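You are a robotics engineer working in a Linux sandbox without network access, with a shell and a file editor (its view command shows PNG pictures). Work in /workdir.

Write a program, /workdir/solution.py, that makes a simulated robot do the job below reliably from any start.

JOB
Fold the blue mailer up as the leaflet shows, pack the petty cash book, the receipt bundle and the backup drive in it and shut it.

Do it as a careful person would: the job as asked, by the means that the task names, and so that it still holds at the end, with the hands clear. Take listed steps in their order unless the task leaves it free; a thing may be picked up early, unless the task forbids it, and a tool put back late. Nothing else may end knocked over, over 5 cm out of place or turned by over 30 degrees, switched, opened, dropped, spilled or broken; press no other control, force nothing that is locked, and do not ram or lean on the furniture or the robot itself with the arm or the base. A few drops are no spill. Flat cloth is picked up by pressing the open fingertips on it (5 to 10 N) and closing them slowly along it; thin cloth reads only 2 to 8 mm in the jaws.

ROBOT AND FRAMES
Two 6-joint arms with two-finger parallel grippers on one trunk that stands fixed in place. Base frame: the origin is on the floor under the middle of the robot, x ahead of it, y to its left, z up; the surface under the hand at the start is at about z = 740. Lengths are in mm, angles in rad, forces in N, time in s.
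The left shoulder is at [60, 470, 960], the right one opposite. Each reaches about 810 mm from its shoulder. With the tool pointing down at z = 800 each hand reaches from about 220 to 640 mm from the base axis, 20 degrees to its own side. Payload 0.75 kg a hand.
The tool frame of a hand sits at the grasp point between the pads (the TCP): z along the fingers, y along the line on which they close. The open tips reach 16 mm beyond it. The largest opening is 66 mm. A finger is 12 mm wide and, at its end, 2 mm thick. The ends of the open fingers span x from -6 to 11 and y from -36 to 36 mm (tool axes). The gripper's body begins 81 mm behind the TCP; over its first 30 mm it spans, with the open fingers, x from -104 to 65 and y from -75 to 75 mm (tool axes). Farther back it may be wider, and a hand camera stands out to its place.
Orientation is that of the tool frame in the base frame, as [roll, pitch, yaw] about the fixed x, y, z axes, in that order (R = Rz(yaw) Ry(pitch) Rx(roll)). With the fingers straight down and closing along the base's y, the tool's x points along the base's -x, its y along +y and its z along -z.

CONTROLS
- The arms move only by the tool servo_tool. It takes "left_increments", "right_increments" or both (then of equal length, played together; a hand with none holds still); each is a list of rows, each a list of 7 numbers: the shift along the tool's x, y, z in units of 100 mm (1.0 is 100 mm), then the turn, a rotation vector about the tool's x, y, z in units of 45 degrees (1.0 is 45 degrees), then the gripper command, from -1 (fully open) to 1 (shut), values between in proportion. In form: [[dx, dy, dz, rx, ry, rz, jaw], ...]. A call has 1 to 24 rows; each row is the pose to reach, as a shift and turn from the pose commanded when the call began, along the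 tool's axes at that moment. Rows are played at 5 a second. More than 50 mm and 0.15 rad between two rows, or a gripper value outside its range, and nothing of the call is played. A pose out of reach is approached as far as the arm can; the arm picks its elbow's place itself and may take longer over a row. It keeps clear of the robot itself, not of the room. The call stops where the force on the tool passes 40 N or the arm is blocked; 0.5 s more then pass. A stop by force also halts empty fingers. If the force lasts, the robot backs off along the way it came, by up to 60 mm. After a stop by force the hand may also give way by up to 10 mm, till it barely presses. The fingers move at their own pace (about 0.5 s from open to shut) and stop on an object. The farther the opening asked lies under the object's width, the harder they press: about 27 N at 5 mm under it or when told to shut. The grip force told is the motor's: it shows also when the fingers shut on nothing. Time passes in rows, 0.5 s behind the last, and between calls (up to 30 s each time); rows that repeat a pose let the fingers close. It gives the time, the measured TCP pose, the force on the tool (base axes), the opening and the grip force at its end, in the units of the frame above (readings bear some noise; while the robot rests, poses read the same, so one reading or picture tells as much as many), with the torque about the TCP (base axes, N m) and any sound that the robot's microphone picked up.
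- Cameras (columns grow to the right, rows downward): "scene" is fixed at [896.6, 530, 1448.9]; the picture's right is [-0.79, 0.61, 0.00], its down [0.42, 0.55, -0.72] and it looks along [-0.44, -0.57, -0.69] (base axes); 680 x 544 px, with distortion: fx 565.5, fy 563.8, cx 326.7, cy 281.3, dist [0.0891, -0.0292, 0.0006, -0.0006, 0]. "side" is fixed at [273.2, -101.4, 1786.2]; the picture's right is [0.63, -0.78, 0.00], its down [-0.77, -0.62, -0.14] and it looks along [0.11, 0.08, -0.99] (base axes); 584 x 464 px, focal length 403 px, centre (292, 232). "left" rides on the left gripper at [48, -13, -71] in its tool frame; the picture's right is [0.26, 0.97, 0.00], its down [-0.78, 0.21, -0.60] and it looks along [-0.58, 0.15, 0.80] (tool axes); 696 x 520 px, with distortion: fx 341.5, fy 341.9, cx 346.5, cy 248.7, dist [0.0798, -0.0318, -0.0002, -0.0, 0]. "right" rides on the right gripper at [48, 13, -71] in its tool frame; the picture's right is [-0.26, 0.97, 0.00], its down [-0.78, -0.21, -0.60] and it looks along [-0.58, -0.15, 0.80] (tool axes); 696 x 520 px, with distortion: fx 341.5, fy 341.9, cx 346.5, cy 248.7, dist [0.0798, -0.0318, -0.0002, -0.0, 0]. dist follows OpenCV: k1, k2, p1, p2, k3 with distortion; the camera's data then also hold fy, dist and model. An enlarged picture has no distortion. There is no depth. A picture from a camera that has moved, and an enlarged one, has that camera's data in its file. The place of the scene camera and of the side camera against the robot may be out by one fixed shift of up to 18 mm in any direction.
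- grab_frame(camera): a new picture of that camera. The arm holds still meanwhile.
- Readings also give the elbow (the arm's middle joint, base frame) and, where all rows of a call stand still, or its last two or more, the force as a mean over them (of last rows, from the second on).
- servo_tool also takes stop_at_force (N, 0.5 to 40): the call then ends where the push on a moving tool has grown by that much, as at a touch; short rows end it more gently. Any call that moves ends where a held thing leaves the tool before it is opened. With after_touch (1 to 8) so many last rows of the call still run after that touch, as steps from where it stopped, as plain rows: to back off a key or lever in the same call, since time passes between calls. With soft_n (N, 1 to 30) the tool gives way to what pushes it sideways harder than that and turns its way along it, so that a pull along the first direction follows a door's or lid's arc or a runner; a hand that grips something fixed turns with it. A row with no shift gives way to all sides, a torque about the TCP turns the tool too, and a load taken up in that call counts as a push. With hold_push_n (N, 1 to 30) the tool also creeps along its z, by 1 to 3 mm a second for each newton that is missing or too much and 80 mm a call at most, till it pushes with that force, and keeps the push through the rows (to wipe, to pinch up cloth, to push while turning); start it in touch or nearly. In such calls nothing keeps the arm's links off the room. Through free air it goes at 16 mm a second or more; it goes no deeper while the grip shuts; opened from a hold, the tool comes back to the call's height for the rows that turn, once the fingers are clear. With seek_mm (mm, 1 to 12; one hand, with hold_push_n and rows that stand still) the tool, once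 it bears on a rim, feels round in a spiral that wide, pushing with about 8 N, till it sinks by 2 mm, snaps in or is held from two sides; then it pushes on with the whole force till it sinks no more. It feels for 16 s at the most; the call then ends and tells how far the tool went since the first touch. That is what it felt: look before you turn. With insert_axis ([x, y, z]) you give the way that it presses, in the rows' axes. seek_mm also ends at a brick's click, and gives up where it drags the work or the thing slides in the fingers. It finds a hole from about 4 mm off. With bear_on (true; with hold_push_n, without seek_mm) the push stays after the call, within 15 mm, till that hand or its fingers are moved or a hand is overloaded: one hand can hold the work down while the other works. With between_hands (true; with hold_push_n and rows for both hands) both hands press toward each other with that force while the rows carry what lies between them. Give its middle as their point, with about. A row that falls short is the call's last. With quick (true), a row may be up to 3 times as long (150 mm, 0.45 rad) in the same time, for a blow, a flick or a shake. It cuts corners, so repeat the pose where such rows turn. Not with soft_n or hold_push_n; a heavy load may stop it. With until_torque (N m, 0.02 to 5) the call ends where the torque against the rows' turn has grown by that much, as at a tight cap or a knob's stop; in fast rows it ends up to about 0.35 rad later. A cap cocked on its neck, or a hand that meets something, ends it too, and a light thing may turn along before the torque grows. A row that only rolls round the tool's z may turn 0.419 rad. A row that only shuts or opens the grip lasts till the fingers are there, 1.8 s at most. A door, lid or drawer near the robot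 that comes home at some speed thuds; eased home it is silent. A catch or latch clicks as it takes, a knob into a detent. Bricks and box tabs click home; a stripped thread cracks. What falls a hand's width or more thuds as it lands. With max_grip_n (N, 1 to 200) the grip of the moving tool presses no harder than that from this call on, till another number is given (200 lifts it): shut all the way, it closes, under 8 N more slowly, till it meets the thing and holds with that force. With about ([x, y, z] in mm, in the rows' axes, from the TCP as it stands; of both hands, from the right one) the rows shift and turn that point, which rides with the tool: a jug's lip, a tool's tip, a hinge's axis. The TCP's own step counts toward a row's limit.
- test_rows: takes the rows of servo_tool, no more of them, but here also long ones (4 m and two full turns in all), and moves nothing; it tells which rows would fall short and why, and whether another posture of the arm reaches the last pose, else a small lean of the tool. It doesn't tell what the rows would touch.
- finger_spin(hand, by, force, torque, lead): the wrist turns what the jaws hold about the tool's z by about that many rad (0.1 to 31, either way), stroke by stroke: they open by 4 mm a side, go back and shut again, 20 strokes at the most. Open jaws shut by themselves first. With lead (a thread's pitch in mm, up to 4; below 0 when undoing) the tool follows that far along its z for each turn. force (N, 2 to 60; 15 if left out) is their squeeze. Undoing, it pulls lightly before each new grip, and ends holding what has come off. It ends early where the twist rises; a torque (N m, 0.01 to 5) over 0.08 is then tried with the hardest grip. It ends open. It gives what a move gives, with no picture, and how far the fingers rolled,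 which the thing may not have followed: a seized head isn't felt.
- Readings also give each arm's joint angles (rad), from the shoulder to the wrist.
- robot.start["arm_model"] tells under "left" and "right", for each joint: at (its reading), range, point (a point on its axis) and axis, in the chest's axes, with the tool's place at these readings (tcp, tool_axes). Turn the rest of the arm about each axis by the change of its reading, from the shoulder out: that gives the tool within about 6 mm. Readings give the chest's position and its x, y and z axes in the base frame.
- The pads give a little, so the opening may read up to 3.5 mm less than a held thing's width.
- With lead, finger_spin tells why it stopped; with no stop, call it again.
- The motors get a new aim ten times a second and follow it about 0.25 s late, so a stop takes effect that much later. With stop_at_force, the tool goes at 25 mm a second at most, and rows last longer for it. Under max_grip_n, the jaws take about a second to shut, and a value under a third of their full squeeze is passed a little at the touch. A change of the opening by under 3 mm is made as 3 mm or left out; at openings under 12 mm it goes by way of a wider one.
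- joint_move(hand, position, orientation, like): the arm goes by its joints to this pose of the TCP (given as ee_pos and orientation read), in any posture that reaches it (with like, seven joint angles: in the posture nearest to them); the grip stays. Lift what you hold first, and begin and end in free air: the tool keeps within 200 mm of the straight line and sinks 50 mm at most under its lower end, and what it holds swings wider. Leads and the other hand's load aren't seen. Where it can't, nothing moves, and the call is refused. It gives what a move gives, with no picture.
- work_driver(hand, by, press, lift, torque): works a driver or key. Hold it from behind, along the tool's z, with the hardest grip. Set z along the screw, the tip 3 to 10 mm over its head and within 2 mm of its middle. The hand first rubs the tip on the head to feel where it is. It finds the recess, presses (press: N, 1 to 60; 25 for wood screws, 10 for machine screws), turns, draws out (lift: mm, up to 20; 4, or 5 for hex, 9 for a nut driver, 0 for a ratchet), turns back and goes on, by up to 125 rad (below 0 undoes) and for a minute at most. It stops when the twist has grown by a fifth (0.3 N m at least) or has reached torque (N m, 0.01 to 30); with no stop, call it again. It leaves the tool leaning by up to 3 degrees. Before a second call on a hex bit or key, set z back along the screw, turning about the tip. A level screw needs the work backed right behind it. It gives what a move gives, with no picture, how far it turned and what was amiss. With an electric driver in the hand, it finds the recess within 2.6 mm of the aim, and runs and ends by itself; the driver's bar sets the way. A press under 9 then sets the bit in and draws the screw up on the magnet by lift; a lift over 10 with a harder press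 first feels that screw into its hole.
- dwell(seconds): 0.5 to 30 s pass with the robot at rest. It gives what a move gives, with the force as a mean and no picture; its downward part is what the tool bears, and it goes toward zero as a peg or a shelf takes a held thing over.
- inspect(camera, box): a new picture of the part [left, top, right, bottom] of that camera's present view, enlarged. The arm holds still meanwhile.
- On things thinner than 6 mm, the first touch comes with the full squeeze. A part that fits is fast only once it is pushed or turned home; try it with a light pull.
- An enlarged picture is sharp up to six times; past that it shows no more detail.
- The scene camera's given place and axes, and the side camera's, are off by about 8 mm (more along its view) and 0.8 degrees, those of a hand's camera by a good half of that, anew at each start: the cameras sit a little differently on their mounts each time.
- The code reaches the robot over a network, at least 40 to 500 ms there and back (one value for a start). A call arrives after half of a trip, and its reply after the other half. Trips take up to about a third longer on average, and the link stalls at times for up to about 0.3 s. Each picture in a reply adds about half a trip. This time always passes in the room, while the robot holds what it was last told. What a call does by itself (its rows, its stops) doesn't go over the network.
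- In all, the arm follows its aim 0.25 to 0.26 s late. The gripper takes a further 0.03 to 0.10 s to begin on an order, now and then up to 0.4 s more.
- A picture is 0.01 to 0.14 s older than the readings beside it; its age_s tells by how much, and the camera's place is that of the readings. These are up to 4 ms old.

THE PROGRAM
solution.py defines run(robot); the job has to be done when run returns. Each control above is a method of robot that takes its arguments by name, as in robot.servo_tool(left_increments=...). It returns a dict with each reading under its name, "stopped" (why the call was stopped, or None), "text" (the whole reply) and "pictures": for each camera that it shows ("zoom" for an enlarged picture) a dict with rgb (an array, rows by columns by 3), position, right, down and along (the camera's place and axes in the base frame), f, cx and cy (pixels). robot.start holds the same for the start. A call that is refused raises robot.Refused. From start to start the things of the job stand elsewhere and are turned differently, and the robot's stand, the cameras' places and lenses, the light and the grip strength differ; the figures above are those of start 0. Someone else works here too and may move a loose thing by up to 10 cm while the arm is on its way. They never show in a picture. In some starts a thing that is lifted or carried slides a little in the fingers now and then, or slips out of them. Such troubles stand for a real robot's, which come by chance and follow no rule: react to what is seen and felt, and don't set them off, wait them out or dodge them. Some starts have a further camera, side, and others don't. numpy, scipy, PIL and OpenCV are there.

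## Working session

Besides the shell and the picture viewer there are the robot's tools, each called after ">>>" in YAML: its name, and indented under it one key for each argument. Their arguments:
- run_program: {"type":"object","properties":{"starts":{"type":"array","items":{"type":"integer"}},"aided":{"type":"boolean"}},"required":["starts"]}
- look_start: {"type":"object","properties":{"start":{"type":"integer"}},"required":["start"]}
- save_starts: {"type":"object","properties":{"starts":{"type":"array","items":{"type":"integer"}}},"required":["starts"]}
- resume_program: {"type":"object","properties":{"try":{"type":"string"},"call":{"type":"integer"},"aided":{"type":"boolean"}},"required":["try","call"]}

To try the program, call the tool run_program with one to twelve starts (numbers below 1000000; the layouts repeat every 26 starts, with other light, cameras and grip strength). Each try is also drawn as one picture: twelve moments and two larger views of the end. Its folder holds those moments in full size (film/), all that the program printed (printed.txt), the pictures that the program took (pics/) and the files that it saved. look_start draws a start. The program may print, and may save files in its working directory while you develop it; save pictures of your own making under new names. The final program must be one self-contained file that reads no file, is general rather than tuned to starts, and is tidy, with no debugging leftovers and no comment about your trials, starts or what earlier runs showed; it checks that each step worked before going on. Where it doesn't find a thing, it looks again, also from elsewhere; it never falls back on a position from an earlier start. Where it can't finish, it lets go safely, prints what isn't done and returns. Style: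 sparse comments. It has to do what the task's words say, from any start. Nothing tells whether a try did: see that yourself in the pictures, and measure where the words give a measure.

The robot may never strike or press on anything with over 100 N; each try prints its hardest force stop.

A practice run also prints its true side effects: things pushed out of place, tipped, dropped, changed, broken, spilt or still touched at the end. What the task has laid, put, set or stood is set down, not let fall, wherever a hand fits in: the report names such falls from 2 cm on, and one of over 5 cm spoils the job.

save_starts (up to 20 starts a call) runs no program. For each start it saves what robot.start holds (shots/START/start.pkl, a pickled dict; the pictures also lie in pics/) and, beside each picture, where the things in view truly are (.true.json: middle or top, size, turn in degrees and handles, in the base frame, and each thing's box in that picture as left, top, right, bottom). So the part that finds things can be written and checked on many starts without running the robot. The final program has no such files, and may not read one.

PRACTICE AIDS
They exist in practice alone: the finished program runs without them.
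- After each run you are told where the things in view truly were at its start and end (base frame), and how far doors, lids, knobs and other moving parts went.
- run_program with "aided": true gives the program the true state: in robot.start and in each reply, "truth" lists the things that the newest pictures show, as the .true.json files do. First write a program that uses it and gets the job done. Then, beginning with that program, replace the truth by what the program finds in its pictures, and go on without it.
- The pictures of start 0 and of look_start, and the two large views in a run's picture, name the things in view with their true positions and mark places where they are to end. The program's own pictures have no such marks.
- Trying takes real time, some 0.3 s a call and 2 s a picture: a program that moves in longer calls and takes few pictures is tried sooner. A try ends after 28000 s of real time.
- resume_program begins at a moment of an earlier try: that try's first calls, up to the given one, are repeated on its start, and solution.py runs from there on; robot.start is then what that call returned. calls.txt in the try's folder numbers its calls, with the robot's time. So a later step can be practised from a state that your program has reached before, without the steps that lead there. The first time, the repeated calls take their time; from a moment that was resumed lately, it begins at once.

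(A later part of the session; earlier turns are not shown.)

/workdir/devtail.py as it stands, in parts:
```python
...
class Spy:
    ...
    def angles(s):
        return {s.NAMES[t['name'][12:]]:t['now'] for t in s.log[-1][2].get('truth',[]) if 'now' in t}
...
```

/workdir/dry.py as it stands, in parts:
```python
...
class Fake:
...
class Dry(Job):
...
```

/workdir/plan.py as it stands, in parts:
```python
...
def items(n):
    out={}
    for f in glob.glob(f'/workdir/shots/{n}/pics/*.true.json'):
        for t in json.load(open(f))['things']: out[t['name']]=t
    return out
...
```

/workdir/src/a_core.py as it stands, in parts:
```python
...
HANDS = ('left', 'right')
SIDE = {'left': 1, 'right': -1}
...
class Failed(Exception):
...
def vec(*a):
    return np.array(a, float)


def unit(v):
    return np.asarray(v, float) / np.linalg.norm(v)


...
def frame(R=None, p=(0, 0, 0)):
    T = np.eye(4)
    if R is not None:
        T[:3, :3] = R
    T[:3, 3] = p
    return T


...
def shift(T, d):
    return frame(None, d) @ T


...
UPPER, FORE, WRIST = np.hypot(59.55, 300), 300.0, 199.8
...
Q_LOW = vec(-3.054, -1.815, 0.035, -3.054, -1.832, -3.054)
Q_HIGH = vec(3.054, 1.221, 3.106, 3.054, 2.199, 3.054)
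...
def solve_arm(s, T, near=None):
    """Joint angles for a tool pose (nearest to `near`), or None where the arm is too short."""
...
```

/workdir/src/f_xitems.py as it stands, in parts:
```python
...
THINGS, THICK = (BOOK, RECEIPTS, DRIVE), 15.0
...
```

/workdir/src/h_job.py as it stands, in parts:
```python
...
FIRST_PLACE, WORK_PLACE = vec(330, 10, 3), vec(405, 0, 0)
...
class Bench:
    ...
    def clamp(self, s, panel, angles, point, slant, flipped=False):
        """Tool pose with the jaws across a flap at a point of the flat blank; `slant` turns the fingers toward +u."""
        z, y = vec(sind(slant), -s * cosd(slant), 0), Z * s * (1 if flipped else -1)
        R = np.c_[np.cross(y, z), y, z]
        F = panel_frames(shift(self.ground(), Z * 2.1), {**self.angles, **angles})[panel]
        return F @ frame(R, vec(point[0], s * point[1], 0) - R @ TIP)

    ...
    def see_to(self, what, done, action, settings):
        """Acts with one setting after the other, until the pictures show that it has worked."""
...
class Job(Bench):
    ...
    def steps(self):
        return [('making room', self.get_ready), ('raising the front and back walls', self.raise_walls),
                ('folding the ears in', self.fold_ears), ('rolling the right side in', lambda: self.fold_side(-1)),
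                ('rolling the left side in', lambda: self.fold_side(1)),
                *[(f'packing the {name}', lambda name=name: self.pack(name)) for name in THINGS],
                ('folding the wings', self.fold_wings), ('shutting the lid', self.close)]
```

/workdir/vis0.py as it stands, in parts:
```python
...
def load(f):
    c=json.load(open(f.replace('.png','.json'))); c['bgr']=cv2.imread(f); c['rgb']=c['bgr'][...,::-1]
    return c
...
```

```bash
cd /workdir; cat src/f_track.py
```

```text
# ---------------------------------------------------------------- following the mailer as it is folded

NAMES = list(PANELS)
PARENT = [NAMES.index(PANELS[name][0] or name) for name in NAMES]
CARRIES = np.eye(len(NAMES), dtype=bool)
for child in range(1, len(NAMES)):
    CARRIES[:, child] |= CARRIES[:, PARENT[child]]
MAP_ORIGIN = vec(-140, -256)
JUMP = 7.0
SCANS = [[[i], [i + 1, i + 2]] if name.startswith('outer') else [[i]]
         for i, name in enumerate(NAMES) if not name.startswith(('floor', 'top', 'inner'))]


def panel_map():
    """Which panel each square millimetre of the flat blank belongs to."""
    labels = np.full((512, 472), -1, np.int16)
    for i, name in enumerate(NAMES):
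        cv2.fillPoly(labels, [np.round((PANELS[name][3] - MAP_ORIGIN) * 16).astype(np.int32)], i, shift=4)
    return labels


def panel_at(P):
    u, v = (np.clip(P[..., k] - MAP_ORIGIN[k] + 0.5, 0, PANEL_MAP.shape[1 - k] - 1).astype(np.int16) for k in (0, 1))
    return PANEL_MAP[v, u]


def panel_edges():
    """Samples of all outlines: points, outward normals, panel, and the crease that they lie on (0 for a cut edge)."""
    rims = [rim_samples(PANELS[name][3], 7) for name in NAMES]
    panel = np.concatenate([[i] * len(points) for i, (points, _) in enumerate(rims)])
    points, normals = map(np.vstack, zip(*rims))
    other, parent = panel_at(points + 1.5 * normals), np.array(PARENT)
    return points, normals, panel, np.select([other < 0, parent[panel] == other, parent[other] == panel], [0, panel, other])


PANEL_MAP = panel_map()
EDGE, EDGE_OUT, EDGE_PANEL, EDGE_CREASE = panel_edges()


def all_frames(states):
    """Panel frames for rows of (x, y, yaw, crease angles)."""
    T = np.tile(np.eye(4), (len(states), len(NAMES), 1, 1))
    for i, name in enumerate(NAMES):
        _, point, axis, _ = PANELS[name]
        R = T[:, i, :3, :3] = Rotation.from_rotvec(np.radians(states[:, [2 + i]]) * (axis if i else Z)).as_matrix()
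        if i:
            T[:, i, :3, 3] = point - R @ point
            T[:, i] = T[:, PARENT[i]] @ T[:, i]
        else:
            T[:, 0, :3, 3] = np.c_[states[:, :2], np.full(len(states), TABLE + CARD / 2)]
    return T


def in_sight(T, eye, P):
    """Whether no panel stands between the eye and the points; all are given for several states."""
    R, t = T[..., :3, :3].astype(np.float32), T[..., None, :3, 3].astype(np.float32)
    c, p = (eye.astype(np.float32) - t) @ R, (P[:, None].astype(np.float32) - t) @ R
    behind = (c[..., 2] * p[..., 2] < 0) & (np.abs(p[..., 2]) > 0.3)
    share = p[..., 2:] / np.where(behind, p[..., 2] - c[..., 2], 1)[..., None]
    hit = panel_at(p[..., :2] + share * (c[..., :2] - p[..., :2]))
    return ~np.any(behind & (hit == np.arange(len(NAMES))[:, None]), 1)


class Outline:
    """The edges `index` as a camera would see them in each of the states, and what its picture shows there."""

    def __init__(self, view, states, T, index, step, count, rigid=False):
        panel, crease, eye = EDGE_PANEL[index], EDGE_CREASE[index], view.pose[:3, 3]
        R, t = T[..., :3, :3][:, panel], T[..., :3, 3][:, panel]
        face = np.sign(np.sum((eye - t) * R[..., 2], -1, keepdims=True)) * CARD / 2
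        fold = np.where(crease > 0, states[:, 2 + crease], 0)
        out = np.einsum('kmij,mj->kmi', R, EDGE_OUT[index])
        mitre = np.tan(np.radians(np.clip(fold, -100, 100)) / 2)[..., None]
        self.points = P = t + np.einsum('kmij,mj->kmi', R, EDGE[index]) + face * (R[..., 2] - mitre * out)
        depth = (P - eye) @ view.pose[:3, 2]
        scale = view.focal[0] / np.maximum(depth, 20)
        self.pixels = px = view.project(P)
        along, across = view.project(P + np.cross(R[..., 2], out)) - px, view.project(P + out) - px
        length = np.linalg.norm(along, axis=-1) + 1e-9
        n = along[..., ::-1] * (1, -1) / length[..., None]
        width = np.sum(n * across, -1)
        self.normals = n = n * np.sign(width)[..., None]
        self.spacing = np.maximum(step * scale, 1.2)
        line = px[..., None, :] + (n * self.spacing[..., None])[..., None, :] * np.arange(-count - 1, count + 2)[:, None]
        tint, light, hidden = np.moveaxis(sample(view.signs, line.reshape(len(T), -1, 2)).reshape(*line.shape[:3], 3), -1, 0)
        card = np.clip((tint - 0.1) / 0.12, 0, 1)
        cut = np.clip((tint[..., :-2] - tint[..., 2:]) / 0.22, 0, None)
        shade = np.abs(light[..., :-2] - light[..., 2:]) / 0.3 * card[..., 2:]
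        self.strength = np.maximum(cut, np.minimum(shade, 0.6 + 0.1 * shade)) * np.maximum(card[..., :-2], 0.0)
        self.card = card[..., :count + 1].max(-1)
        seen = in_sight(T[:1], eye, P[:1]) if rigid else in_sight(T, eye, P)
        self.weight = (seen * (depth > 30) * view.shows(px, 4) * (hidden.max(-1) < 0.1) * np.minimum(length / scale, 1)
                       * np.clip(np.abs(width) / scale / 0.15 - 0.6, 0, 1)
                       * np.where(crease > 0, np.clip(np.abs(fold) / 60 - 0.3, 0, 0.5), 1))

    def score(self):
        taper = 1 - 0.5 * np.linspace(-1, 1, self.strength.shape[-1]) ** 2
        return np.sum(self.weight * (np.max(np.minimum(self.strength, 1) * taper, -1) + 0.4 * self.card - 0.7), -1)


def scores(views, states, index, step, rigid=False):
    """How well each state fits the pictures; card under the table counts against it."""
    out = []
    for part in np.array_split(states, 1 + len(states) // 300):
        T = all_frames(part)
        outlines = [Outline(view, part, T, index, step, 2, rigid) for view in views]
        out.append(sum(o.score() for o in outlines) - np.clip(TABLE - 4 - outlines[0].points[..., 2].min(1), 0, None))
    return np.concatenate(out)


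def edges_of(panels, without, most):
    """Edge samples of the panels and what hangs on them, but for what hangs on the creases `without`."""
    index = np.flatnonzero((CARRIES[panels].any(0) & ~CARRIES[without].any(0))[EDGE_PANEL])
    return index[::1 + len(index) // most]


def grid_of(*axes):
    return np.stack(np.meshgrid(*axes), -1).reshape(-1, len(axes))


def scan_place(views, state, doubtful, spans, steps):
    grid = grid_of(*[np.arange(-a, a + 0.1, b) for a, b in zip(spans, steps)])
    states = state + np.pad(grid[np.argsort(np.abs(grid / steps).sum(1))], ((0, 0), (0, len(CREASES))))
    state = states[scores(views, states, edges_of([0], doubtful, 160), 0.4 * steps[0], True).argmax()]
    return refine(views, state, np.r_[8, 8, 3, np.ones(len(CREASES))], (2,))[0]


def scan_creases(views, state, groups, spreads, doubtful):
    """The likeliest angles of groups of creases that bend alike; far from the expected ones only on clear evidence."""
    axes, ways, own = [], np.zeros((len(groups), len(state))), sum(groups, [])
    index = edges_of(own, [i for i in doubtful if i > max(own)], 90)
    for group, way in zip(groups, ways):
        way[np.add(group, 2)] = 1 / len(group)
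        step = np.degrees(3.5 / np.ptp(EDGE[index] @ np.cross(Z, PANELS[NAMES[group[0]]][2])))
        offsets = np.arange(-int(220 / step), int(220 / step)) * step
        axes.append(offsets[(np.abs(state @ way + offsets / len(group) - 40) < 80) | (offsets == 0)])
    grid = grid_of(*axes)
    states = state + grid @ ways
    costs = 1.5 * np.abs(grid / [spreads[2 + group[-1]] for group in groups]).sum(1)
    values = scores(views, states, index, 1.2)
    return states[np.argmax(values - np.where(values > JUMP, np.minimum(costs, JUMP), costs))]


def refine(views, state, spreads, steps):
    """Draws the model's edges onto those in the pictures; gives the state, and for each panel how much of the
    outline that it carries was found and how much should have been."""
    index, size, expected = np.arange(len(EDGE)), len(state), state
    prior = np.r_[spreads, np.tile([1.5, 1.5], len(views))] ** -2.0
    for step in steps:
        T, parts = all_frames(state[None]), []
        for k, view in enumerate(views):
            o = Outline(view, state[None], T, index, step, 5)
            P, n, strength, ticks = o.points[0], o.normals[0], o.strength[0], np.arange(-5.0, 6)
            offset, best = peaks(strength * (1 - 0.012 * ticks ** 2), ticks)
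            sure = np.clip(strength[index, best] * 2 - 0.7, 0, 1) * (np.abs(offset) < 4.5)
            pull = np.stack([np.sum((view.project(P + d) - o.pixels[0]) * n, 1) for d in np.eye(3)], 1)
            J = np.zeros((len(P), len(prior)))
            J[:, :2], J[:, size + 2 * k:size + 2 * k + 2] = pull[:, :2], n
            for i, name in enumerate(NAMES):
                _, point, axis, _ = PANELS[name]
                arm = np.cross(T[0, i, :3, :3] @ (axis if i else Z), P - apply(T[0, i], point if i else np.zeros(3)))
                J[:, 2 + i] = np.radians(np.sum(pull * arm, 1)) * CARRIES[i, EDGE_PANEL]
            noise = np.hypot(np.linalg.norm(pull, axis=1) * max(step, 0.6), 0.6)
            part = J / noise[:, None], offset * o.spacing[0] / noise, o.weight[0], sure
            parts.append([a[o.weight[0] > 0] for a in part])
        J, miss, shown, sure = map(np.concatenate, zip(*parts))
        gap, change = np.pad(expected - state, (0, 2 * len(views))), np.zeros(len(prior))
        for _ in range(6):
            w = 0.3 * shown * sure / (1 + (miss - J @ change) ** 2) ** 1.5
            change = np.linalg.solve(J.T @ (J * w[:, None]) + np.diag(prior), J.T @ (w * miss) + prior * gap)
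        state = state + change[:size]
    telling = np.minimum(np.abs(J[:, 2:size]) / 0.4, 1)
    return state, (shown * sure * (np.abs(miss - J @ change) < 2)) @ telling, shown @ telling


def track(views, state, spreads, far=False):
    """Place and crease angles of the mailer, starting from what they should be, give or take `spreads`."""
    doubtful = [i for i in range(1, len(NAMES)) if spreads[2 + i] > 8]
    moved = scan_place(views, state, doubtful, *(((150, 150, 36), (10, 10, 3)) if far else ((24, 24, 7.5), (8, 8, 2.5))))
    fits = []
    for guess in (moved, state)[:1 + np.any(np.abs(moved - state)[:3] > (4, 4, 1.5))]:
        for groups in SCANS:
            for part in [groups] if groups[0][0] in doubtful else [[group] for group in groups]:
                if spreads[2 + part[0][0]] > 1:
                    guess = scan_creases(views, guess, part, spreads, doubtful)
        fits.append(refine(views, guess, np.minimum(spreads, 6), (1.6, 1.0, 0.6, 0.6)))
    return fits[scores(views, np.array([fit[0] for fit in fits]), np.arange(len(EDGE)), 0.7).argmax()]
```

```bash
cd /workdir; cat dev.py | head -30; time python3 dry.py 15 0,1 2>&1 | tail -40
```

```text
import glob,json,pickle,os,sys
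import numpy as np
for f in sorted(glob.glob('/workdir/src/[a-y]_*.py')): exec(compile(open(f).read(),f,'exec'))
np.set_printoptions(suppress=True,linewidth=200,precision=2)
from mont import mont
POSES={int(k):v for k,v in json.load(open('/workdir/poses.json')).items()}
def pic(f):
    c=json.load(open(f.replace('.png','.json'))); c['rgb']=cv2.imread(f)[...,::-1]; return c
def rundir(n): return glob.glob(f'/workdir/runs/{int(n):03d}_*')[0] if str(n).isdigit() else glob.glob(f'/workdir/runs/*{n}')[0]
def bgr(v): return np.ascontiguousarray(v.rgb[...,::-1].astype(np.uint8))
def drawbox(im,v,pose,ang,sc=1,col=(0,255,255)):
    F=panel_frames(pose,ang)
    for n,p in PANELS.items():
        o=p[3]; o=np.vstack([np.linspace(a,b,6) for a,b in zip(o,np.roll(o,-1,0))])
        P=apply(F[n],np.c_[o,np.full(len(o),0)])
        if (apply(inv(v.pose),P)[:,2]<10).any(): continue
        px=(v.project(P)+0.5)*sc-0.5
        cv2.polylines(im,[(px*8).astype(np.int32)],True,col,1,cv2.LINE_AA,3)
    return im
def fitcam(v,pose,reaches=(30,20,12,6,3,3)):
    for r in reaches:
        i,f,n=rim_edges(v,pose,r)
        if len(i)<15: return None
        P=apply(pose,RIM[i]+Z*CARD/2); T0=v.pose
        s=least_squares(lambda x:np.r_[np.sum((v.project(P,T0@nudge(x))-f)*n,1),x[:3]*0.02,x[3:]*0.05],np.zeros(6),loss='cauchy',f_scale=max(0.5,r/5))
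        v.pose=T0@nudge(s.x)
    return i,s.fun[:-6],s
def loadlog(n):
    L=pickle.load(open(rundir(n)+'/log.pkl','rb'))
    for l in L:
428 pry:280 pry_wing:305 l.j1=6
430 pry:281 pry_wing:305 l.j1=8
438 pry:268 pry_wing:305 l.j1=7
440 pry:270 pry_wing:305 l.j1=6
441 pry:272 pry_wing:305 l.j1=6
442 pry:273 pry_wing:305 l.j1=6
443 pry:274 pry_wing:305 l.j1=6
444 pry:275 pry_wing:305 l.j1=6
449 pry:277 pry_wing:305 l.j1=6
454 pry:280 pry_wing:305 l.j1=6
455 pry:281 pry_wing:305 l.j1=8
463 pry:268 pry_wing:305 l.j1=7
466 pry:270 pry_wing:305 l.j1=6
467 pry:272 pry_wing:305 l.j1=6
468 pry:273 pry_wing:305 l.j1=6
468 pry:274 pry_wing:305 l.j1=6
469 pry:275 pry_wing:305 l.j1=6
474 pry:277 pry_wing:305 l.j1=6
480 pry:280 pry_wing:305 l.j1=6
480 pry:281 pry_wing:305 l.j1=8
489 pry:268 pry_wing:305 l.j1=7
491 pry:270 pry_wing:305 l.j1=6
492 pry:272 pry_wing:305 l.j1=6
493 pry:273 pry_wing:305 l.j1=6
494 pry:274 pry_wing:305 l.j1=6
495 pry:275 pry_wing:305 l.j1=6
499 pry:277 pry_wing:305 l.j1=6
505 pry:280 pry_wing:305 l.j1=6
506 pry:281 pry_wing:305 l.j1=8
Trouble with lifting the back wall: lifting a wing did not succeed
Traceback (most recent call last):
  File "/workdir/dry.py", line 95, in <module>
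    step()
    ~~~~^^
  File "/workdir/src/h_job.py", line 411, in raise_walls
    self.see_to('lifting the back wall', lambda: angles['back'] > 38, self.start_back_wall, (7.5, 13, 13))
    ~~~~~~~~~~~^^^^^^^^^^^^^^^^^^^^^^^^^^^^^^^^^^^^^^^^^^^^^^^^^^^^^^^^^^^^^^^^^^^^^^^^^^^^^^^^^^^^^^^^^^^
  File "/workdir/src/h_job.py", line 154, in see_to
    raise Failed(f'{what} did not succeed')
dev.Failed: lifting the back wall did not succeed
real	0m11.750s
user	0m11.608s
sys	0m0.115s
```

```bash
cd /workdir; python3 dry.py 15 0,1 2>&1 | grep -v "pry_wing" | head -50; python3 -c "
import json;P=json.load(open('poses.json'));print(P)"
```

```text
== 0 making room 0 0
43 press_on:185 drag:195 r.j1=8
44 press_on:186 drag:195 r.j1=8
== 1 raising the front and back walls 64 27
Trouble with lifting the back wall: the left arm cannot reach [543. 182. 850.]
Trouble with lifting the back wall: lifting a wing did not succeed
Trouble with lifting the back wall: lifting a wing did not succeed
Traceback (most recent call last):
  File "/workdir/dry.py", line 95, in <module>
    step()
    ~~~~^^
  File "/workdir/src/h_job.py", line 411, in raise_walls
    self.see_to('lifting the back wall', lambda: angles['back'] > 38, self.start_back_wall, (7.5, 13, 13))
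    ~~~~~~~~~~~^^^^^^^^^^^^^^^^^^^^^^^^^^^^^^^^^^^^^^^^^^^^^^^^^^^^^^^^^^^^^^^^^^^^^^^^^^^^^^^^^^^^^^^^^^^
  File "/workdir/src/h_job.py", line 154, in see_to
    raise Failed(f'{what} did not succeed')
dev.Failed: lifting the back wall did not succeed
{'0': [327.3422593485551, 28.904762465758523, -4.302558792700271], '1': [331.9242966998412, 81.28987095999787, 19.47015080846659], '2': [263.83753013517116, 54.07030717572184, 21.220471625490077], '3': [311.6216163105558, -55.397008385136225, 32.56570790095928], '4': [276.6575042122382, 47.21721891359208, -21.99329959180672], '5': [323.52252969299894, 103.55404481141841, 5.2629482573355455], '6': [260.0815144587646, 48.89597837037594, -9.396331102021907], '7': [286.2578438267079, 46.17695384175595, 3.8298745477333793], '8': [298.8542531784046, -70.65943279996553, 30.634974018779282], '9': [287.04800769350624, -29.046392661505227, 15.24268892635383], '10': [285.8339022712079, -62.272716720508186, -21.926737715555834], '11': [298.4850605524627, -13.654893880474315, 10.761770491863466], '12': [280.62811442152065, 15.702492086849938, -13.210000358685136], '13': [284.1504033647975, -116.0388480082687, 28.418451082671577], '14': [278.0707196944553, -8.225986295941372, 17.821296825501843], '15': [335.48571564570284, 10.71652206787342, -2.1338252339782597], '16': [309.6308379915208, -77.94812058184245, 15.575311208549298], '17': [295.26719753989954, 21.942666732411343, 27.46966037932952], '18': [312.6157808309205, 88.7364008903245, 8.865074334528384], '19': [315.39605852514217, 145.0946077203503, 13.01360796499969]}
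```

```bash
cd /workdir; cat > corner.py <<'EOF'
import sys,itertools,traceback,collections
from dry import *
import dry,dev
def run(place,stage,angles=None):
    f=Fake(); f.on=False; j=f.job=Dry(f); j.place=vec(*place); j.items={k:vec(300,440,90) for k in THINGS}
    dev.find_item=lambda name,*a:(1,j.items[name]); j.rig.look=lambda c:None
    worst={}
    orig=j.rig.solve
    def solve(h,T,near):
        q=solve_arm(SIDE[h],T,near)
        st=[x for x in insp.stack(0) if x.filename.endswith('h_job.py')]
        key=' '.join(f'{x.function}:{x.lineno}' for x in st[:2])
        if q is None: worst[(key,'reach')]=-1; raise Failed('short '+key)
        m=np.degrees(np.minimum(q-Q_LOW,Q_HIGH-q))
        if m.min()<7: k=(key,f'{h[0]}j{m.argmin()}'); worst[k]=min(worst.get(k,99),round(m.min(),1))
        return q
    j.rig.solve=solve
    j.shift_blank=lambda *a:None
    if stage==1: j.see_to('b',lambda:j.angles['back']>38,j.start_back_wall,(7.5,))
    else:
        j.angles.update(back=52,wingL=16)
        for name,step in j.steps()[1:]: step()
    return worst
if __name__=='__main__':
    stage=int(sys.argv[1]); P,L=(FIRST_PLACE,eval(sys.argv[2])) if stage==1 else (WORK_PLACE,eval(sys.argv[2]))
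    allw={}
    for c in [(0,0,0)]+list(itertools.product((-1,1),repeat=3)):
        try: w=run(P+np.multiply(c,L),stage)
        except Failed as e: print(c,e); continue
        for k,v in w.items(): allw.setdefault(k,{})[c]=v
    for k,v in allw.items(): print(k,'nominal',v.get((0,0,0)),'worst',min(v.values()),min(v,key=v.get))
EOF
(python3 corner.py 1 "(15,15,7)" > tmp/c1.txt 2>&1 &) ; time python3 corner.py 2 "(9,12,4)" ; cat tmp/c1.txt
```

```text
Trouble with folding the tuck flap: short fold_tuck:664 see_to:148
Trouble with folding the tuck flap: short fold_tuck:664 see_to:148
Trouble with folding the tuck flap: short fold_tuck:664 see_to:148
(1, -1, -1) folding the tuck flap did not succeed
('press_on:185 hold:206', 'rj5') nominal None worst 5.3 (-1, -1, -1)
('push_back_wall:393 crease_back_wall:404', 'lj1') nominal None worst 2.9 (1, 1, -1)
('lift_off:191 let_go:211', 'rj5') nominal None worst 6.5 (-1, -1, -1)
('crease_ear:440 <lambda>:453', 'rj1') nominal None worst 2.8 (1, 1, 1)
('crease_ear:441 <lambda>:453', 'rj1') nominal None worst 4.5 (1, 1, 1)
('put_in:573 <lambda>:600', 'lj1') nominal None worst 5.9 (1, -1, 1)
('push_back_wall:392 crease_back_wall:404', 'lj1') nominal None worst 5.1 (1, 1, -1)
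('crease_ear:440 <lambda>:453', 'lj1') nominal None worst 4.8 (1, 1, -1)
('crease_ear:441 <lambda>:453', 'lj1') nominal None worst 6.2 (1, 1, -1)
Trouble with lifting a wing: short pry:267 pry_wing:305
Trouble with lifting a wing: short pry:267 pry_wing:305
Trouble with lifting a wing: short pry:267 pry_wing:305
Trouble with lifting a wing: short pry:267 pry_wing:305
Trouble with lifting a wing: short pry:267 pry_wing:305
Trouble with lifting a wing: short pry:267 pry_wing:305
Trouble with lifting a wing: short pry:267 pry_wing:305
Trouble with b: lifting a wing did not succeed
(1, -1, -1) b did not succeed
Trouble with lifting a wing: short hold:204 pry_wing:304
Trouble with lifting a wing: short hold:204 pry_wing:304
Trouble with lifting a wing: short hold:204 pry_wing:304
Trouble with lifting a wing: short hold:204 pry_wing:304
Trouble with lifting a wing: short hold:204 pry_wing:304
Trouble with lifting a wing: short hold:204 pry_wing:304
Trouble with lifting a wing: short hold:204 pry_wing:304
Trouble with b: lifting a wing did not succeed
(1, 1, 1) b did not succeed
('catch:287 start_back_wall:316', 'lj5') nominal 4.2 worst -1.6 (1, 1, -1)
('catch:288 start_back_wall:316', 'lj5') nominal 5.8 worst -0.2 (1, 1, -1)
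('pry:268 pry_wing:305', 'lj1') nominal None worst 3.2 (1, 1, -1)
('pry:270 pry_wing:305', 'lj1') nominal None worst 2.1 (1, 1, -1)
('pry:274 pry_wing:305', 'lj1') nominal None worst 1.9 (1, 1, -1)
('pry:277 pry_wing:305', 'lj1') nominal None worst 2.1 (1, 1, -1)
('catch:290 start_back_wall:316', 'lj5') nominal None worst 1.9 (1, 1, -1)
('catch:291 start_back_wall:316', 'lj5') nominal None worst 1.9 (1, 1, -1)
('start_back_wall:317 see_to:148', 'lj5') nominal None worst 1.9 (1, 1, -1)
('press_on:185 hold:206', 'rj1') nominal None worst 5.5 (1, -1, 1)
('lift_off:191 let_go:211', 'rj1') nominal None worst 5.9 (1, -1, 1)
('press_on:184 hold:206', 'rj1') nominal None worst 6.8 (1, -1, 1)
('pry:281 pry_wing:305', 'lj1') nominal None worst 3.8 (1, 1, -1)
('catch:288 start_back_wall:316', 'lj1') nominal None worst 3.1 (1, 1, -1)
real	0m16.955s
user	0m16.736s
sys	0m0.168s
```

```bash
cd /workdir; ls runs | tail -30; for d in runs/036_*; do echo $d; grep -m6 -E "^[0-9]+ (obs|cal)" $d/trace.txt | cut -c1-110; done
```

```text
027_start15
028_start15
029_start15
030_start15
031_start15
032_start15
033_start15
034_start15
035_start15
036_start0
036_start13
036_start15
036_start17
036_start2
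036_start3
036_start4
036_start8
037_start2
038_start4
039_start2
040_start2
041_start2
042_start2
043_start2
044_start2
045_start2
046_start2
047_start2
048_start2
049_start2
runs/036_start0
67 cal [327 29 -4.3] 
runs/036_start13
62 cal [284 -116 28.4] 
runs/036_start15
59 cal [335 11 -2.2] 
runs/036_start17
58 cal [295 22 27.5] 
runs/036_start2
54 cal [264 54 21.2] 
runs/036_start3
54 cal [312 -55 32.6] 
runs/036_start4
62 cal [277 47 -21.9] 
runs/036_start8
67 cal [299 -70 30.6] 
```

```bash
cd /workdir; cat runs/036_start4/trace.txt | cut -c1-150 | head -70;  for d in runs/036_*; do echo $d; grep -E "drag|moved|shift|pose" $d/trace.txt | cut -c1-110; done
```

```text
62 cal [277 47 -21.9] 
gauge [-3.9  1.3 -0.3] variant 1
MARK cal call 44
== clear
62 items [277 47 -21.9] 
    r[464.0, -291.0, 748.0] 1 t0 p[635.0, -228.0, 748.0] -84 t0 b[544.0, 246.0, 748.0] -37 t0
83 items [277 47 -21.9] 
    r[298.0, -482.0, 748.0] -25 t0 p[635.0, -228.0, 748.0] -84 t0 b[425.0, 467.0, 748.0] -13 t0
83 items [277 47 -21.9] 
    r[298.0, -482.0, 748.0] -25 t0 p[635.0, -228.0, 748.0] -84 t0 b[425.0, 467.0, 748.0] -13 t0
106 items [277 47 -21.9] 
    r[298.0, -482.0, 748.0] -25 t0 p[439.0, -459.0, 748.0] 259 t0 b[425.0, 467.0, 748.0] -13 t0
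MARK clear call 77
== walls
106 shift [277 47 -21.9] 
127 shift [330 17 0.6] 
140 pry [332 18 0.8] 
157   pried [332 18 0.8]  |l m[-1  1 -1] F[-1  1 -4] w0
164   held [332 18 0.8]  |l m[0 0 3] F[ 1  0 -2] w0
168 pry [332 18 0.8] 
186   pried [332 18 0.8]  |l m[1 0 1] F[-2  2 -2] w0
193   held [332 18 0.8]  |l m[ 1 -1  4] F[ 3 -2 -2] w0
198 pry [332 18 0.8] 
218   pried [333 19 0.5] wingL=26 |l m[ 4 10 -4] F[-2  6 -4] w34
224   held [333 19 0.4] wingL=30 |l m[ 4  9 -1] F[ 1  4 -2] w34
229 pry [333 19 0.4] wingL=12
243 wing [333 20 0.4] 
272   caught [333 20 0.4] wingL=44 |l m[-1  0 -1] F[ 5 -1  0] w2
286   top [331 21 1.6] back=106 wingL=6 |l m[3 0 1] F[ 4 -1  5] w2
304 shift [332 20 1.2] wingL=15
319 shift [402 4 0.6] 
MARK pose2 call 229
332 pry [403 7 0.6] back=50
354   pried [403 6 0.7] earFL=50 |l m[0 4 2] F[-2  6  0] w37
360   held [403 6 0.7] earFL=53 |l m[1 1 4] F[-2  4  2] w37
364 pry [403 6 0.7] earFL=27
378   caught [403 6 0.8] earFL=44 |l m[-1  0  1] F[-4  5  5] w2
388   top [403 6 0.7] front=63 earFL=56 |l m[1 0 2] F[-6  4  5] w2
MARK frontstart call 282
396 ear [403 6 0.8] front=34 earFL=31
406   flat [403 6 0.8] front=22 earFL=-2 |l m[ 1 -1  1] F[ 2 -1  4] w0
412 front [403 6 0.8] front=27 earFL=8
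431   front held [403 6 0.6] front=150 earFL=-39 earFR=-39 |l m[-1 -3  3] F[-9  4  9] w66
441 the front wall [403 6 0.6] front=88 earFL=-12 earFR=-19
459 back [407 10 0.9] 
MARK front call 326
483   back held [404 10 1.8] back=147 earBL=-23 wingL=18 earBR=-26 |l m[7 0 9] F[11  0 16] w0
493 the back wall [403 10 2.2] earBR=-12
MARK walls call 343
== earsL
512   earFL held [403 10 2.2] front=83 back=86 earBL=-10 earFL=144 |l m[ 0  0 -1] F[1 0 2] w0
520 an ear [403 10 2.2] earFL=85
539   earBL held [403 10 2.1] back=78 earBL=146 |l m[ 1 -2  0] F[-4  1  2] w0
546 an ear [403 10 2.2] 
MARK earsL call 373
== earsR
564 held floor [403 10 2.2] earBL=86
584   earFR held [403 10 2.2] front=80 earFR=147 |r m[-1  1  2] F[ 4  3 -4] w0
592 an ear [403 10 2.3] earFR=87
610   earBR held [403 10 2.2] earBR=147 |r m[1 3 3] F[ 1  0 -4] w0
618 an ear [403 10 2.3] 
MARK earsR call 415
== rollR
622 pry [403 10 2.3] earBR=87
644   pried [403 11 2.8] topR=38 innerR=16 |r m[ 2 -5 -1] F[-1 -4 -2] w48
650   held [403 11 2.8] topR=47 |r m[ 3 -2  2] F[4 0 0] w44
655 pry [403 11 2.8] topR=21 innerR=5
MARK priedR call 446
671   roll [403 11 2.9] outerR=68 topR=49 innerR=14 |r m[3 0 2] F[-3 -4  4] w52
676   roll [403 11 2.7] earBR=97 earFR=97 outerR=91 topR=53 innerR=64 |r m[3 0 4] F[-3 -5  4] w53
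runs/036_start0
118 shift [327 29 -4.3] 
136 shift [330 17 0.2] 
333 shift [332 21 0.0] wingL=14
349 shift [397 1 -0.4] 
MARK pose2 call 231
FAIL walls t=445 Blocked stopped in row 23 (left hand): the force on the tool passed its limit at 40 N (the re
runs/036_start13
106 shift [266 -111 21.3] 
129 shift [325 -7 8.6] 
144 shift [331 1 6.1] 
323 shift [333 6 4.8] wingL=16
339 shift [399 3 0.7] 
MARK pose2 call 241
runs/036_start15
105 shift [335 11 -2.2] 
121 shift [336 13 2.4] 
235 shift [339 15 2.1] wingL=15
249 shift [401 4 0.4] 
MARK pose2 call 182
FAIL walls t=335 Blocked stopped in row 1 (left hand): the force on the tool passed its limit at 40 N (the rea
runs/036_start17
98 shift [295 22 27.5] 
117 shift [329 5 3.7] 
284 shift [331 9 2.7] wingL=15
299 shift [399 -3 -0.6] 
MARK pose2 call 231
runs/036_start2
93 shift [263 54 21.3] 
110 shift [326 12 3.8] 
212 shift [329 17 3.8] wingL=15
225 shift [395 1 0.4] 
MARK pose2 call 183
runs/036_start3
92 shift [311 -55 32.4] 
110 shift [324 -1 7.9] 
122 shift [327 3 6.5] 
294 shift [330 12 5.5] wingL=15
307 shift [392 4 0.8] 
MARK pose2 call 263
FAIL walls t=407 Blocked stopped in row 18 (left hand): the force on the tool passed its limit at 40 N (the re
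runs/036_start4
106 shift [277 47 -21.9] 
127 shift [330 17 0.6] 
304 shift [332 20 1.2] wingL=15
319 shift [402 4 0.6] 
MARK pose2 call 229
runs/036_start8
118 shift [299 -70 30.6] 
141 shift [329 -8 8.5] 
158 shift [332 -3 6.8] 
FAIL walls t=173 Failed the blank could not be slid into place raise_walls:963 shift_blank:826
```

```bash
cd /workdir; python3 - <<'EOF'
from dev import *
for d in sorted(glob.glob('runs/036_*')):
    ck=pickle.load(open(d+'/ck_cal.pkl','rb')); print(d,[ck[1]['error'][h][:6].round(1) for h in HANDS])
from dry import *
f=Fake(); j=Dry(f)
for place in [(330,10,3),(322,10,4),(332,25,-2)]:
  j.place=vec(*place)
  for slant in (-25,-15,-5,5):
    out=[]
    for wall,wing in ((0,44),(30,34),(60,23),(112,5)):
        T=j.clamp(1,'wingL',{'back':wall,'lid':0,'wingL':wing},(185,135),slant,flipped=True)
        if wall==0: Ts=[shift(T,-45*unit(T[:3,2]*(1,1,0))+Z*70),T]
        else: Ts=[T]
        for T in Ts:
            q=solve_arm(1,T); out.append(None if q is None else np.degrees(q).round().astype(int)[[1,3,4,5]].tolist())
    print(place,slant,out)
EOF
```

```text
runs/036_start0 [array([ 1.2, -0.4,  0.5, -2.2,  0.4,  1.4]), array([-0.2, -0.1, -0.4,  2.3, -0.6, -0.4])]
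runs/036_start13 [array([-0.7, -0.2,  0.7,  1. , -1.9,  0.1]), array([-0.7, -0.1,  0.2,  0.4,  0.8, -0.3])]
runs/036_start15 [array([-0.6, -0.1, -0.1, -0.1,  0.2,  0.3]), array([ 0.7,  0.4, -0.2, -3.1,  2. , -1.6])]
runs/036_start17 [array([ 0.5, -0.1,  0.2,  1.1,  2.4, -4.4]), array([-0.5, -0.4,  0. ,  4. , -1.9,  1.1])]
runs/036_start2 [array([-1.5,  0.1, -0.3,  3.5, -1. ,  2.8]), array([ 0.7, -0.2,  0.1, -1.7, -0.9, -0.9])]
runs/036_start3 [array([ 0.4, -0.5,  0.5, -2.2, -2.8,  0.2]), array([ 0.2,  0.3, -0.2, -1.5, -1. ,  2.4])]
runs/036_start4 [array([-1.1,  0.2, -0.1,  3. ,  0.6, -3.3]), array([-0.6, -0.5, -0.1,  1.8,  2.2, -1.4])]
runs/036_start8 [array([ 0.8, -0.7,  0.6, -3. , -0.5,  3. ]), array([-1.6, -0.1,  0.2,  3. ,  1.8,  1.4])]
(330, 10, 3) -25 [[57, -48, 90, -178], [62, -51, 81, -174], [39, -63, 55, -134], [26, -91, 45, -81], [23, -132, 57, 10]]
(330, 10, 3) -15 [[46, -50, 74, -171], [54, -54, 66, -167], [36, -79, 47, -120], [28, -111, 50, -62], [31, -128, 71, 13]]
(330, 10, 3) -5 [[38, -56, 59, -164], [48, -61, 52, -160], [34, -100, 42, -100], [32, -126, 59, -48], [39, -123, 83, 16]]
(330, 10, 3) 5 [[31, -65, 45, -155], [43, -73, 40, -149], [34, -124, 44, -80], [37, -138, 71, -38], [47, -119, 94, 18]]
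(322, 10, 4) -25 [[54, -49, 87, -176], [59, -51, 78, -172], [37, -65, 54, -132], [25, -94, 44, -79], [22, -135, 57, 12]]
(322, 10, 4) -15 [[44, -51, 72, -169], [52, -56, 64, -165], [34, -82, 46, -117], [27, -114, 50, -60], [30, -131, 72, 15]]
(322, 10, 4) -5 [[35, -57, 57, -163], [46, -63, 50, -158], [33, -104, 42, -97], [31, -129, 60, -46], [39, -126, 84, 18]]
(322, 10, 4) 5 [[29, -67, 43, -154], [42, -76, 38, -147], [33, -128, 44, -77], [36, -140, 72, -36], [47, -121, 95, 20]]
(332, 25, -2) -25 [[69, -48, 101, 176], [70, -48, 90, -177], [43, -59, 61, -135], [29, -83, 50, -84], [24, -118, 58, 5]]
(332, 25, -2) -15 [[53, -48, 81, -173], [59, -51, 73, -169], [39, -72, 52, -123], [31, -100, 53, -68], [32, -115, 71, 9]]
(332, 25, -2) -5 [[43, -52, 66, -165], [52, -56, 58, -162], [37, -91, 46, -106], [34, -115, 61, -53], [40, -112, 83, 12]]
(332, 25, -2) 5 [[35, -60, 51, -157], [46, -66, 45, -152], [37, -113, 46, -87], [38, -127, 71, -43], [47, -110, 93, 13]]
```

```bash
cd /workdir; grep -E "tuck" runs/049_start2/trace.txt | cut -c1-200; python3 - <<'EOF'
from dry import *
f=Fake(); j=Dry(f)
for place in [(405,0,0),(414,-12,-4),(395,1,0)]:
  j.place=vec(*place)
  for slant in (-60,-52,-45):
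    out=[]
    for back,lid in ((90,0),(90,-10),(90,10)):
      j.angles.update(back=back,lid=lid)
      for a,off in ((0,60),(0,45),(0,0),(50,0),(100,0),(115,0)):
        T=j.clamp(1,'tuck',{'tuck':a},(310,25),slant)@frame(None,-off*Z)
        w=T[:3,3]-WRIST*T[:3,2]-vec(60,470,960); out.append(round(np.linalg.norm(w)))
    print(place,slant,out)
EOF
```

```text
837   tuck gripped [397 5 2.7]  |l p[ 74  25 243] m[ 0  0 -2] F[-6  6  0] w2
848   tuck held [397 5 2.7] tuck=98 |l p[ 27  24 197] m[ 0 -1  2] F[-2  4  4] w2 |r p[   2 -102   78] m[1 2 2] F[ 0  1 15] w64
== tuck
868   tuck over [397 5 2.5] lid=58 tuck=110 |l p[-30   2 113] m[-3 -3  0] F[-4 -2  8] w48 |r p[   2 -102   78] m[1 2 2] F[ 1  1 14] w64
872   tuck in [397 5 2.5] lid=72 |l p[-33   3  87] m[-2 -2  1] F[-1 -1  6] w57 |r p[   2 -101   78] m[1 3 2] F[ 0  1 14] w64
876   opened [397 5 2.4] tuck=103 |l p[-58   6 105] m[3 1 1] F[-4  8  0] w66 |r p[   2 -102   78] m[1 2 2] F[ 0  1 16] w64
880   down [397 5 2.4] lid=91 tuck=89 |l p[-64   6  72] m[3 1 2] F[1 0 4] w66 |r p[   2 -102   78] m[1 2 2] F[ 0  0 15] w64
MARK tuck call 783
(405, 0, 0) -60 [580, 578, 575, 432, 390, 411, 630, 627, 620, 470, 395, 407, 528, 528, 530, 399, 393, 423]
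(405, 0, 0) -52 [554, 553, 554, 417, 376, 397, 604, 602, 599, 455, 383, 394, 502, 503, 509, 383, 377, 406]
(405, 0, 0) -45 [532, 532, 537, 407, 369, 388, 581, 580, 581, 445, 377, 388, 481, 483, 493, 374, 368, 395]
(414, -12, -4) -60 [603, 601, 598, 446, 400, 423, 657, 653, 645, 487, 407, 419, 548, 548, 550, 409, 401, 433]
(414, -12, -4) -52 [579, 578, 579, 433, 389, 411, 632, 630, 625, 474, 397, 409, 524, 525, 531, 396, 388, 419]
(414, -12, -4) -45 [559, 559, 563, 425, 384, 404, 610, 609, 609, 466, 394, 405, 505, 507, 516, 389, 382, 410]
(395, 1, 0) -60 [572, 570, 567, 426, 384, 406, 622, 619, 612, 464, 389, 401, 521, 521, 522, 394, 388, 417]
(395, 1, 0) -52 [546, 545, 547, 410, 370, 391, 595, 594, 590, 448, 376, 388, 495, 496, 502, 377, 372, 400]
(395, 1, 0) -45 [524, 524, 529, 400, 362, 381, 572, 572, 572, 437, 370, 381, 473, 475, 485, 367, 362, 388]
```

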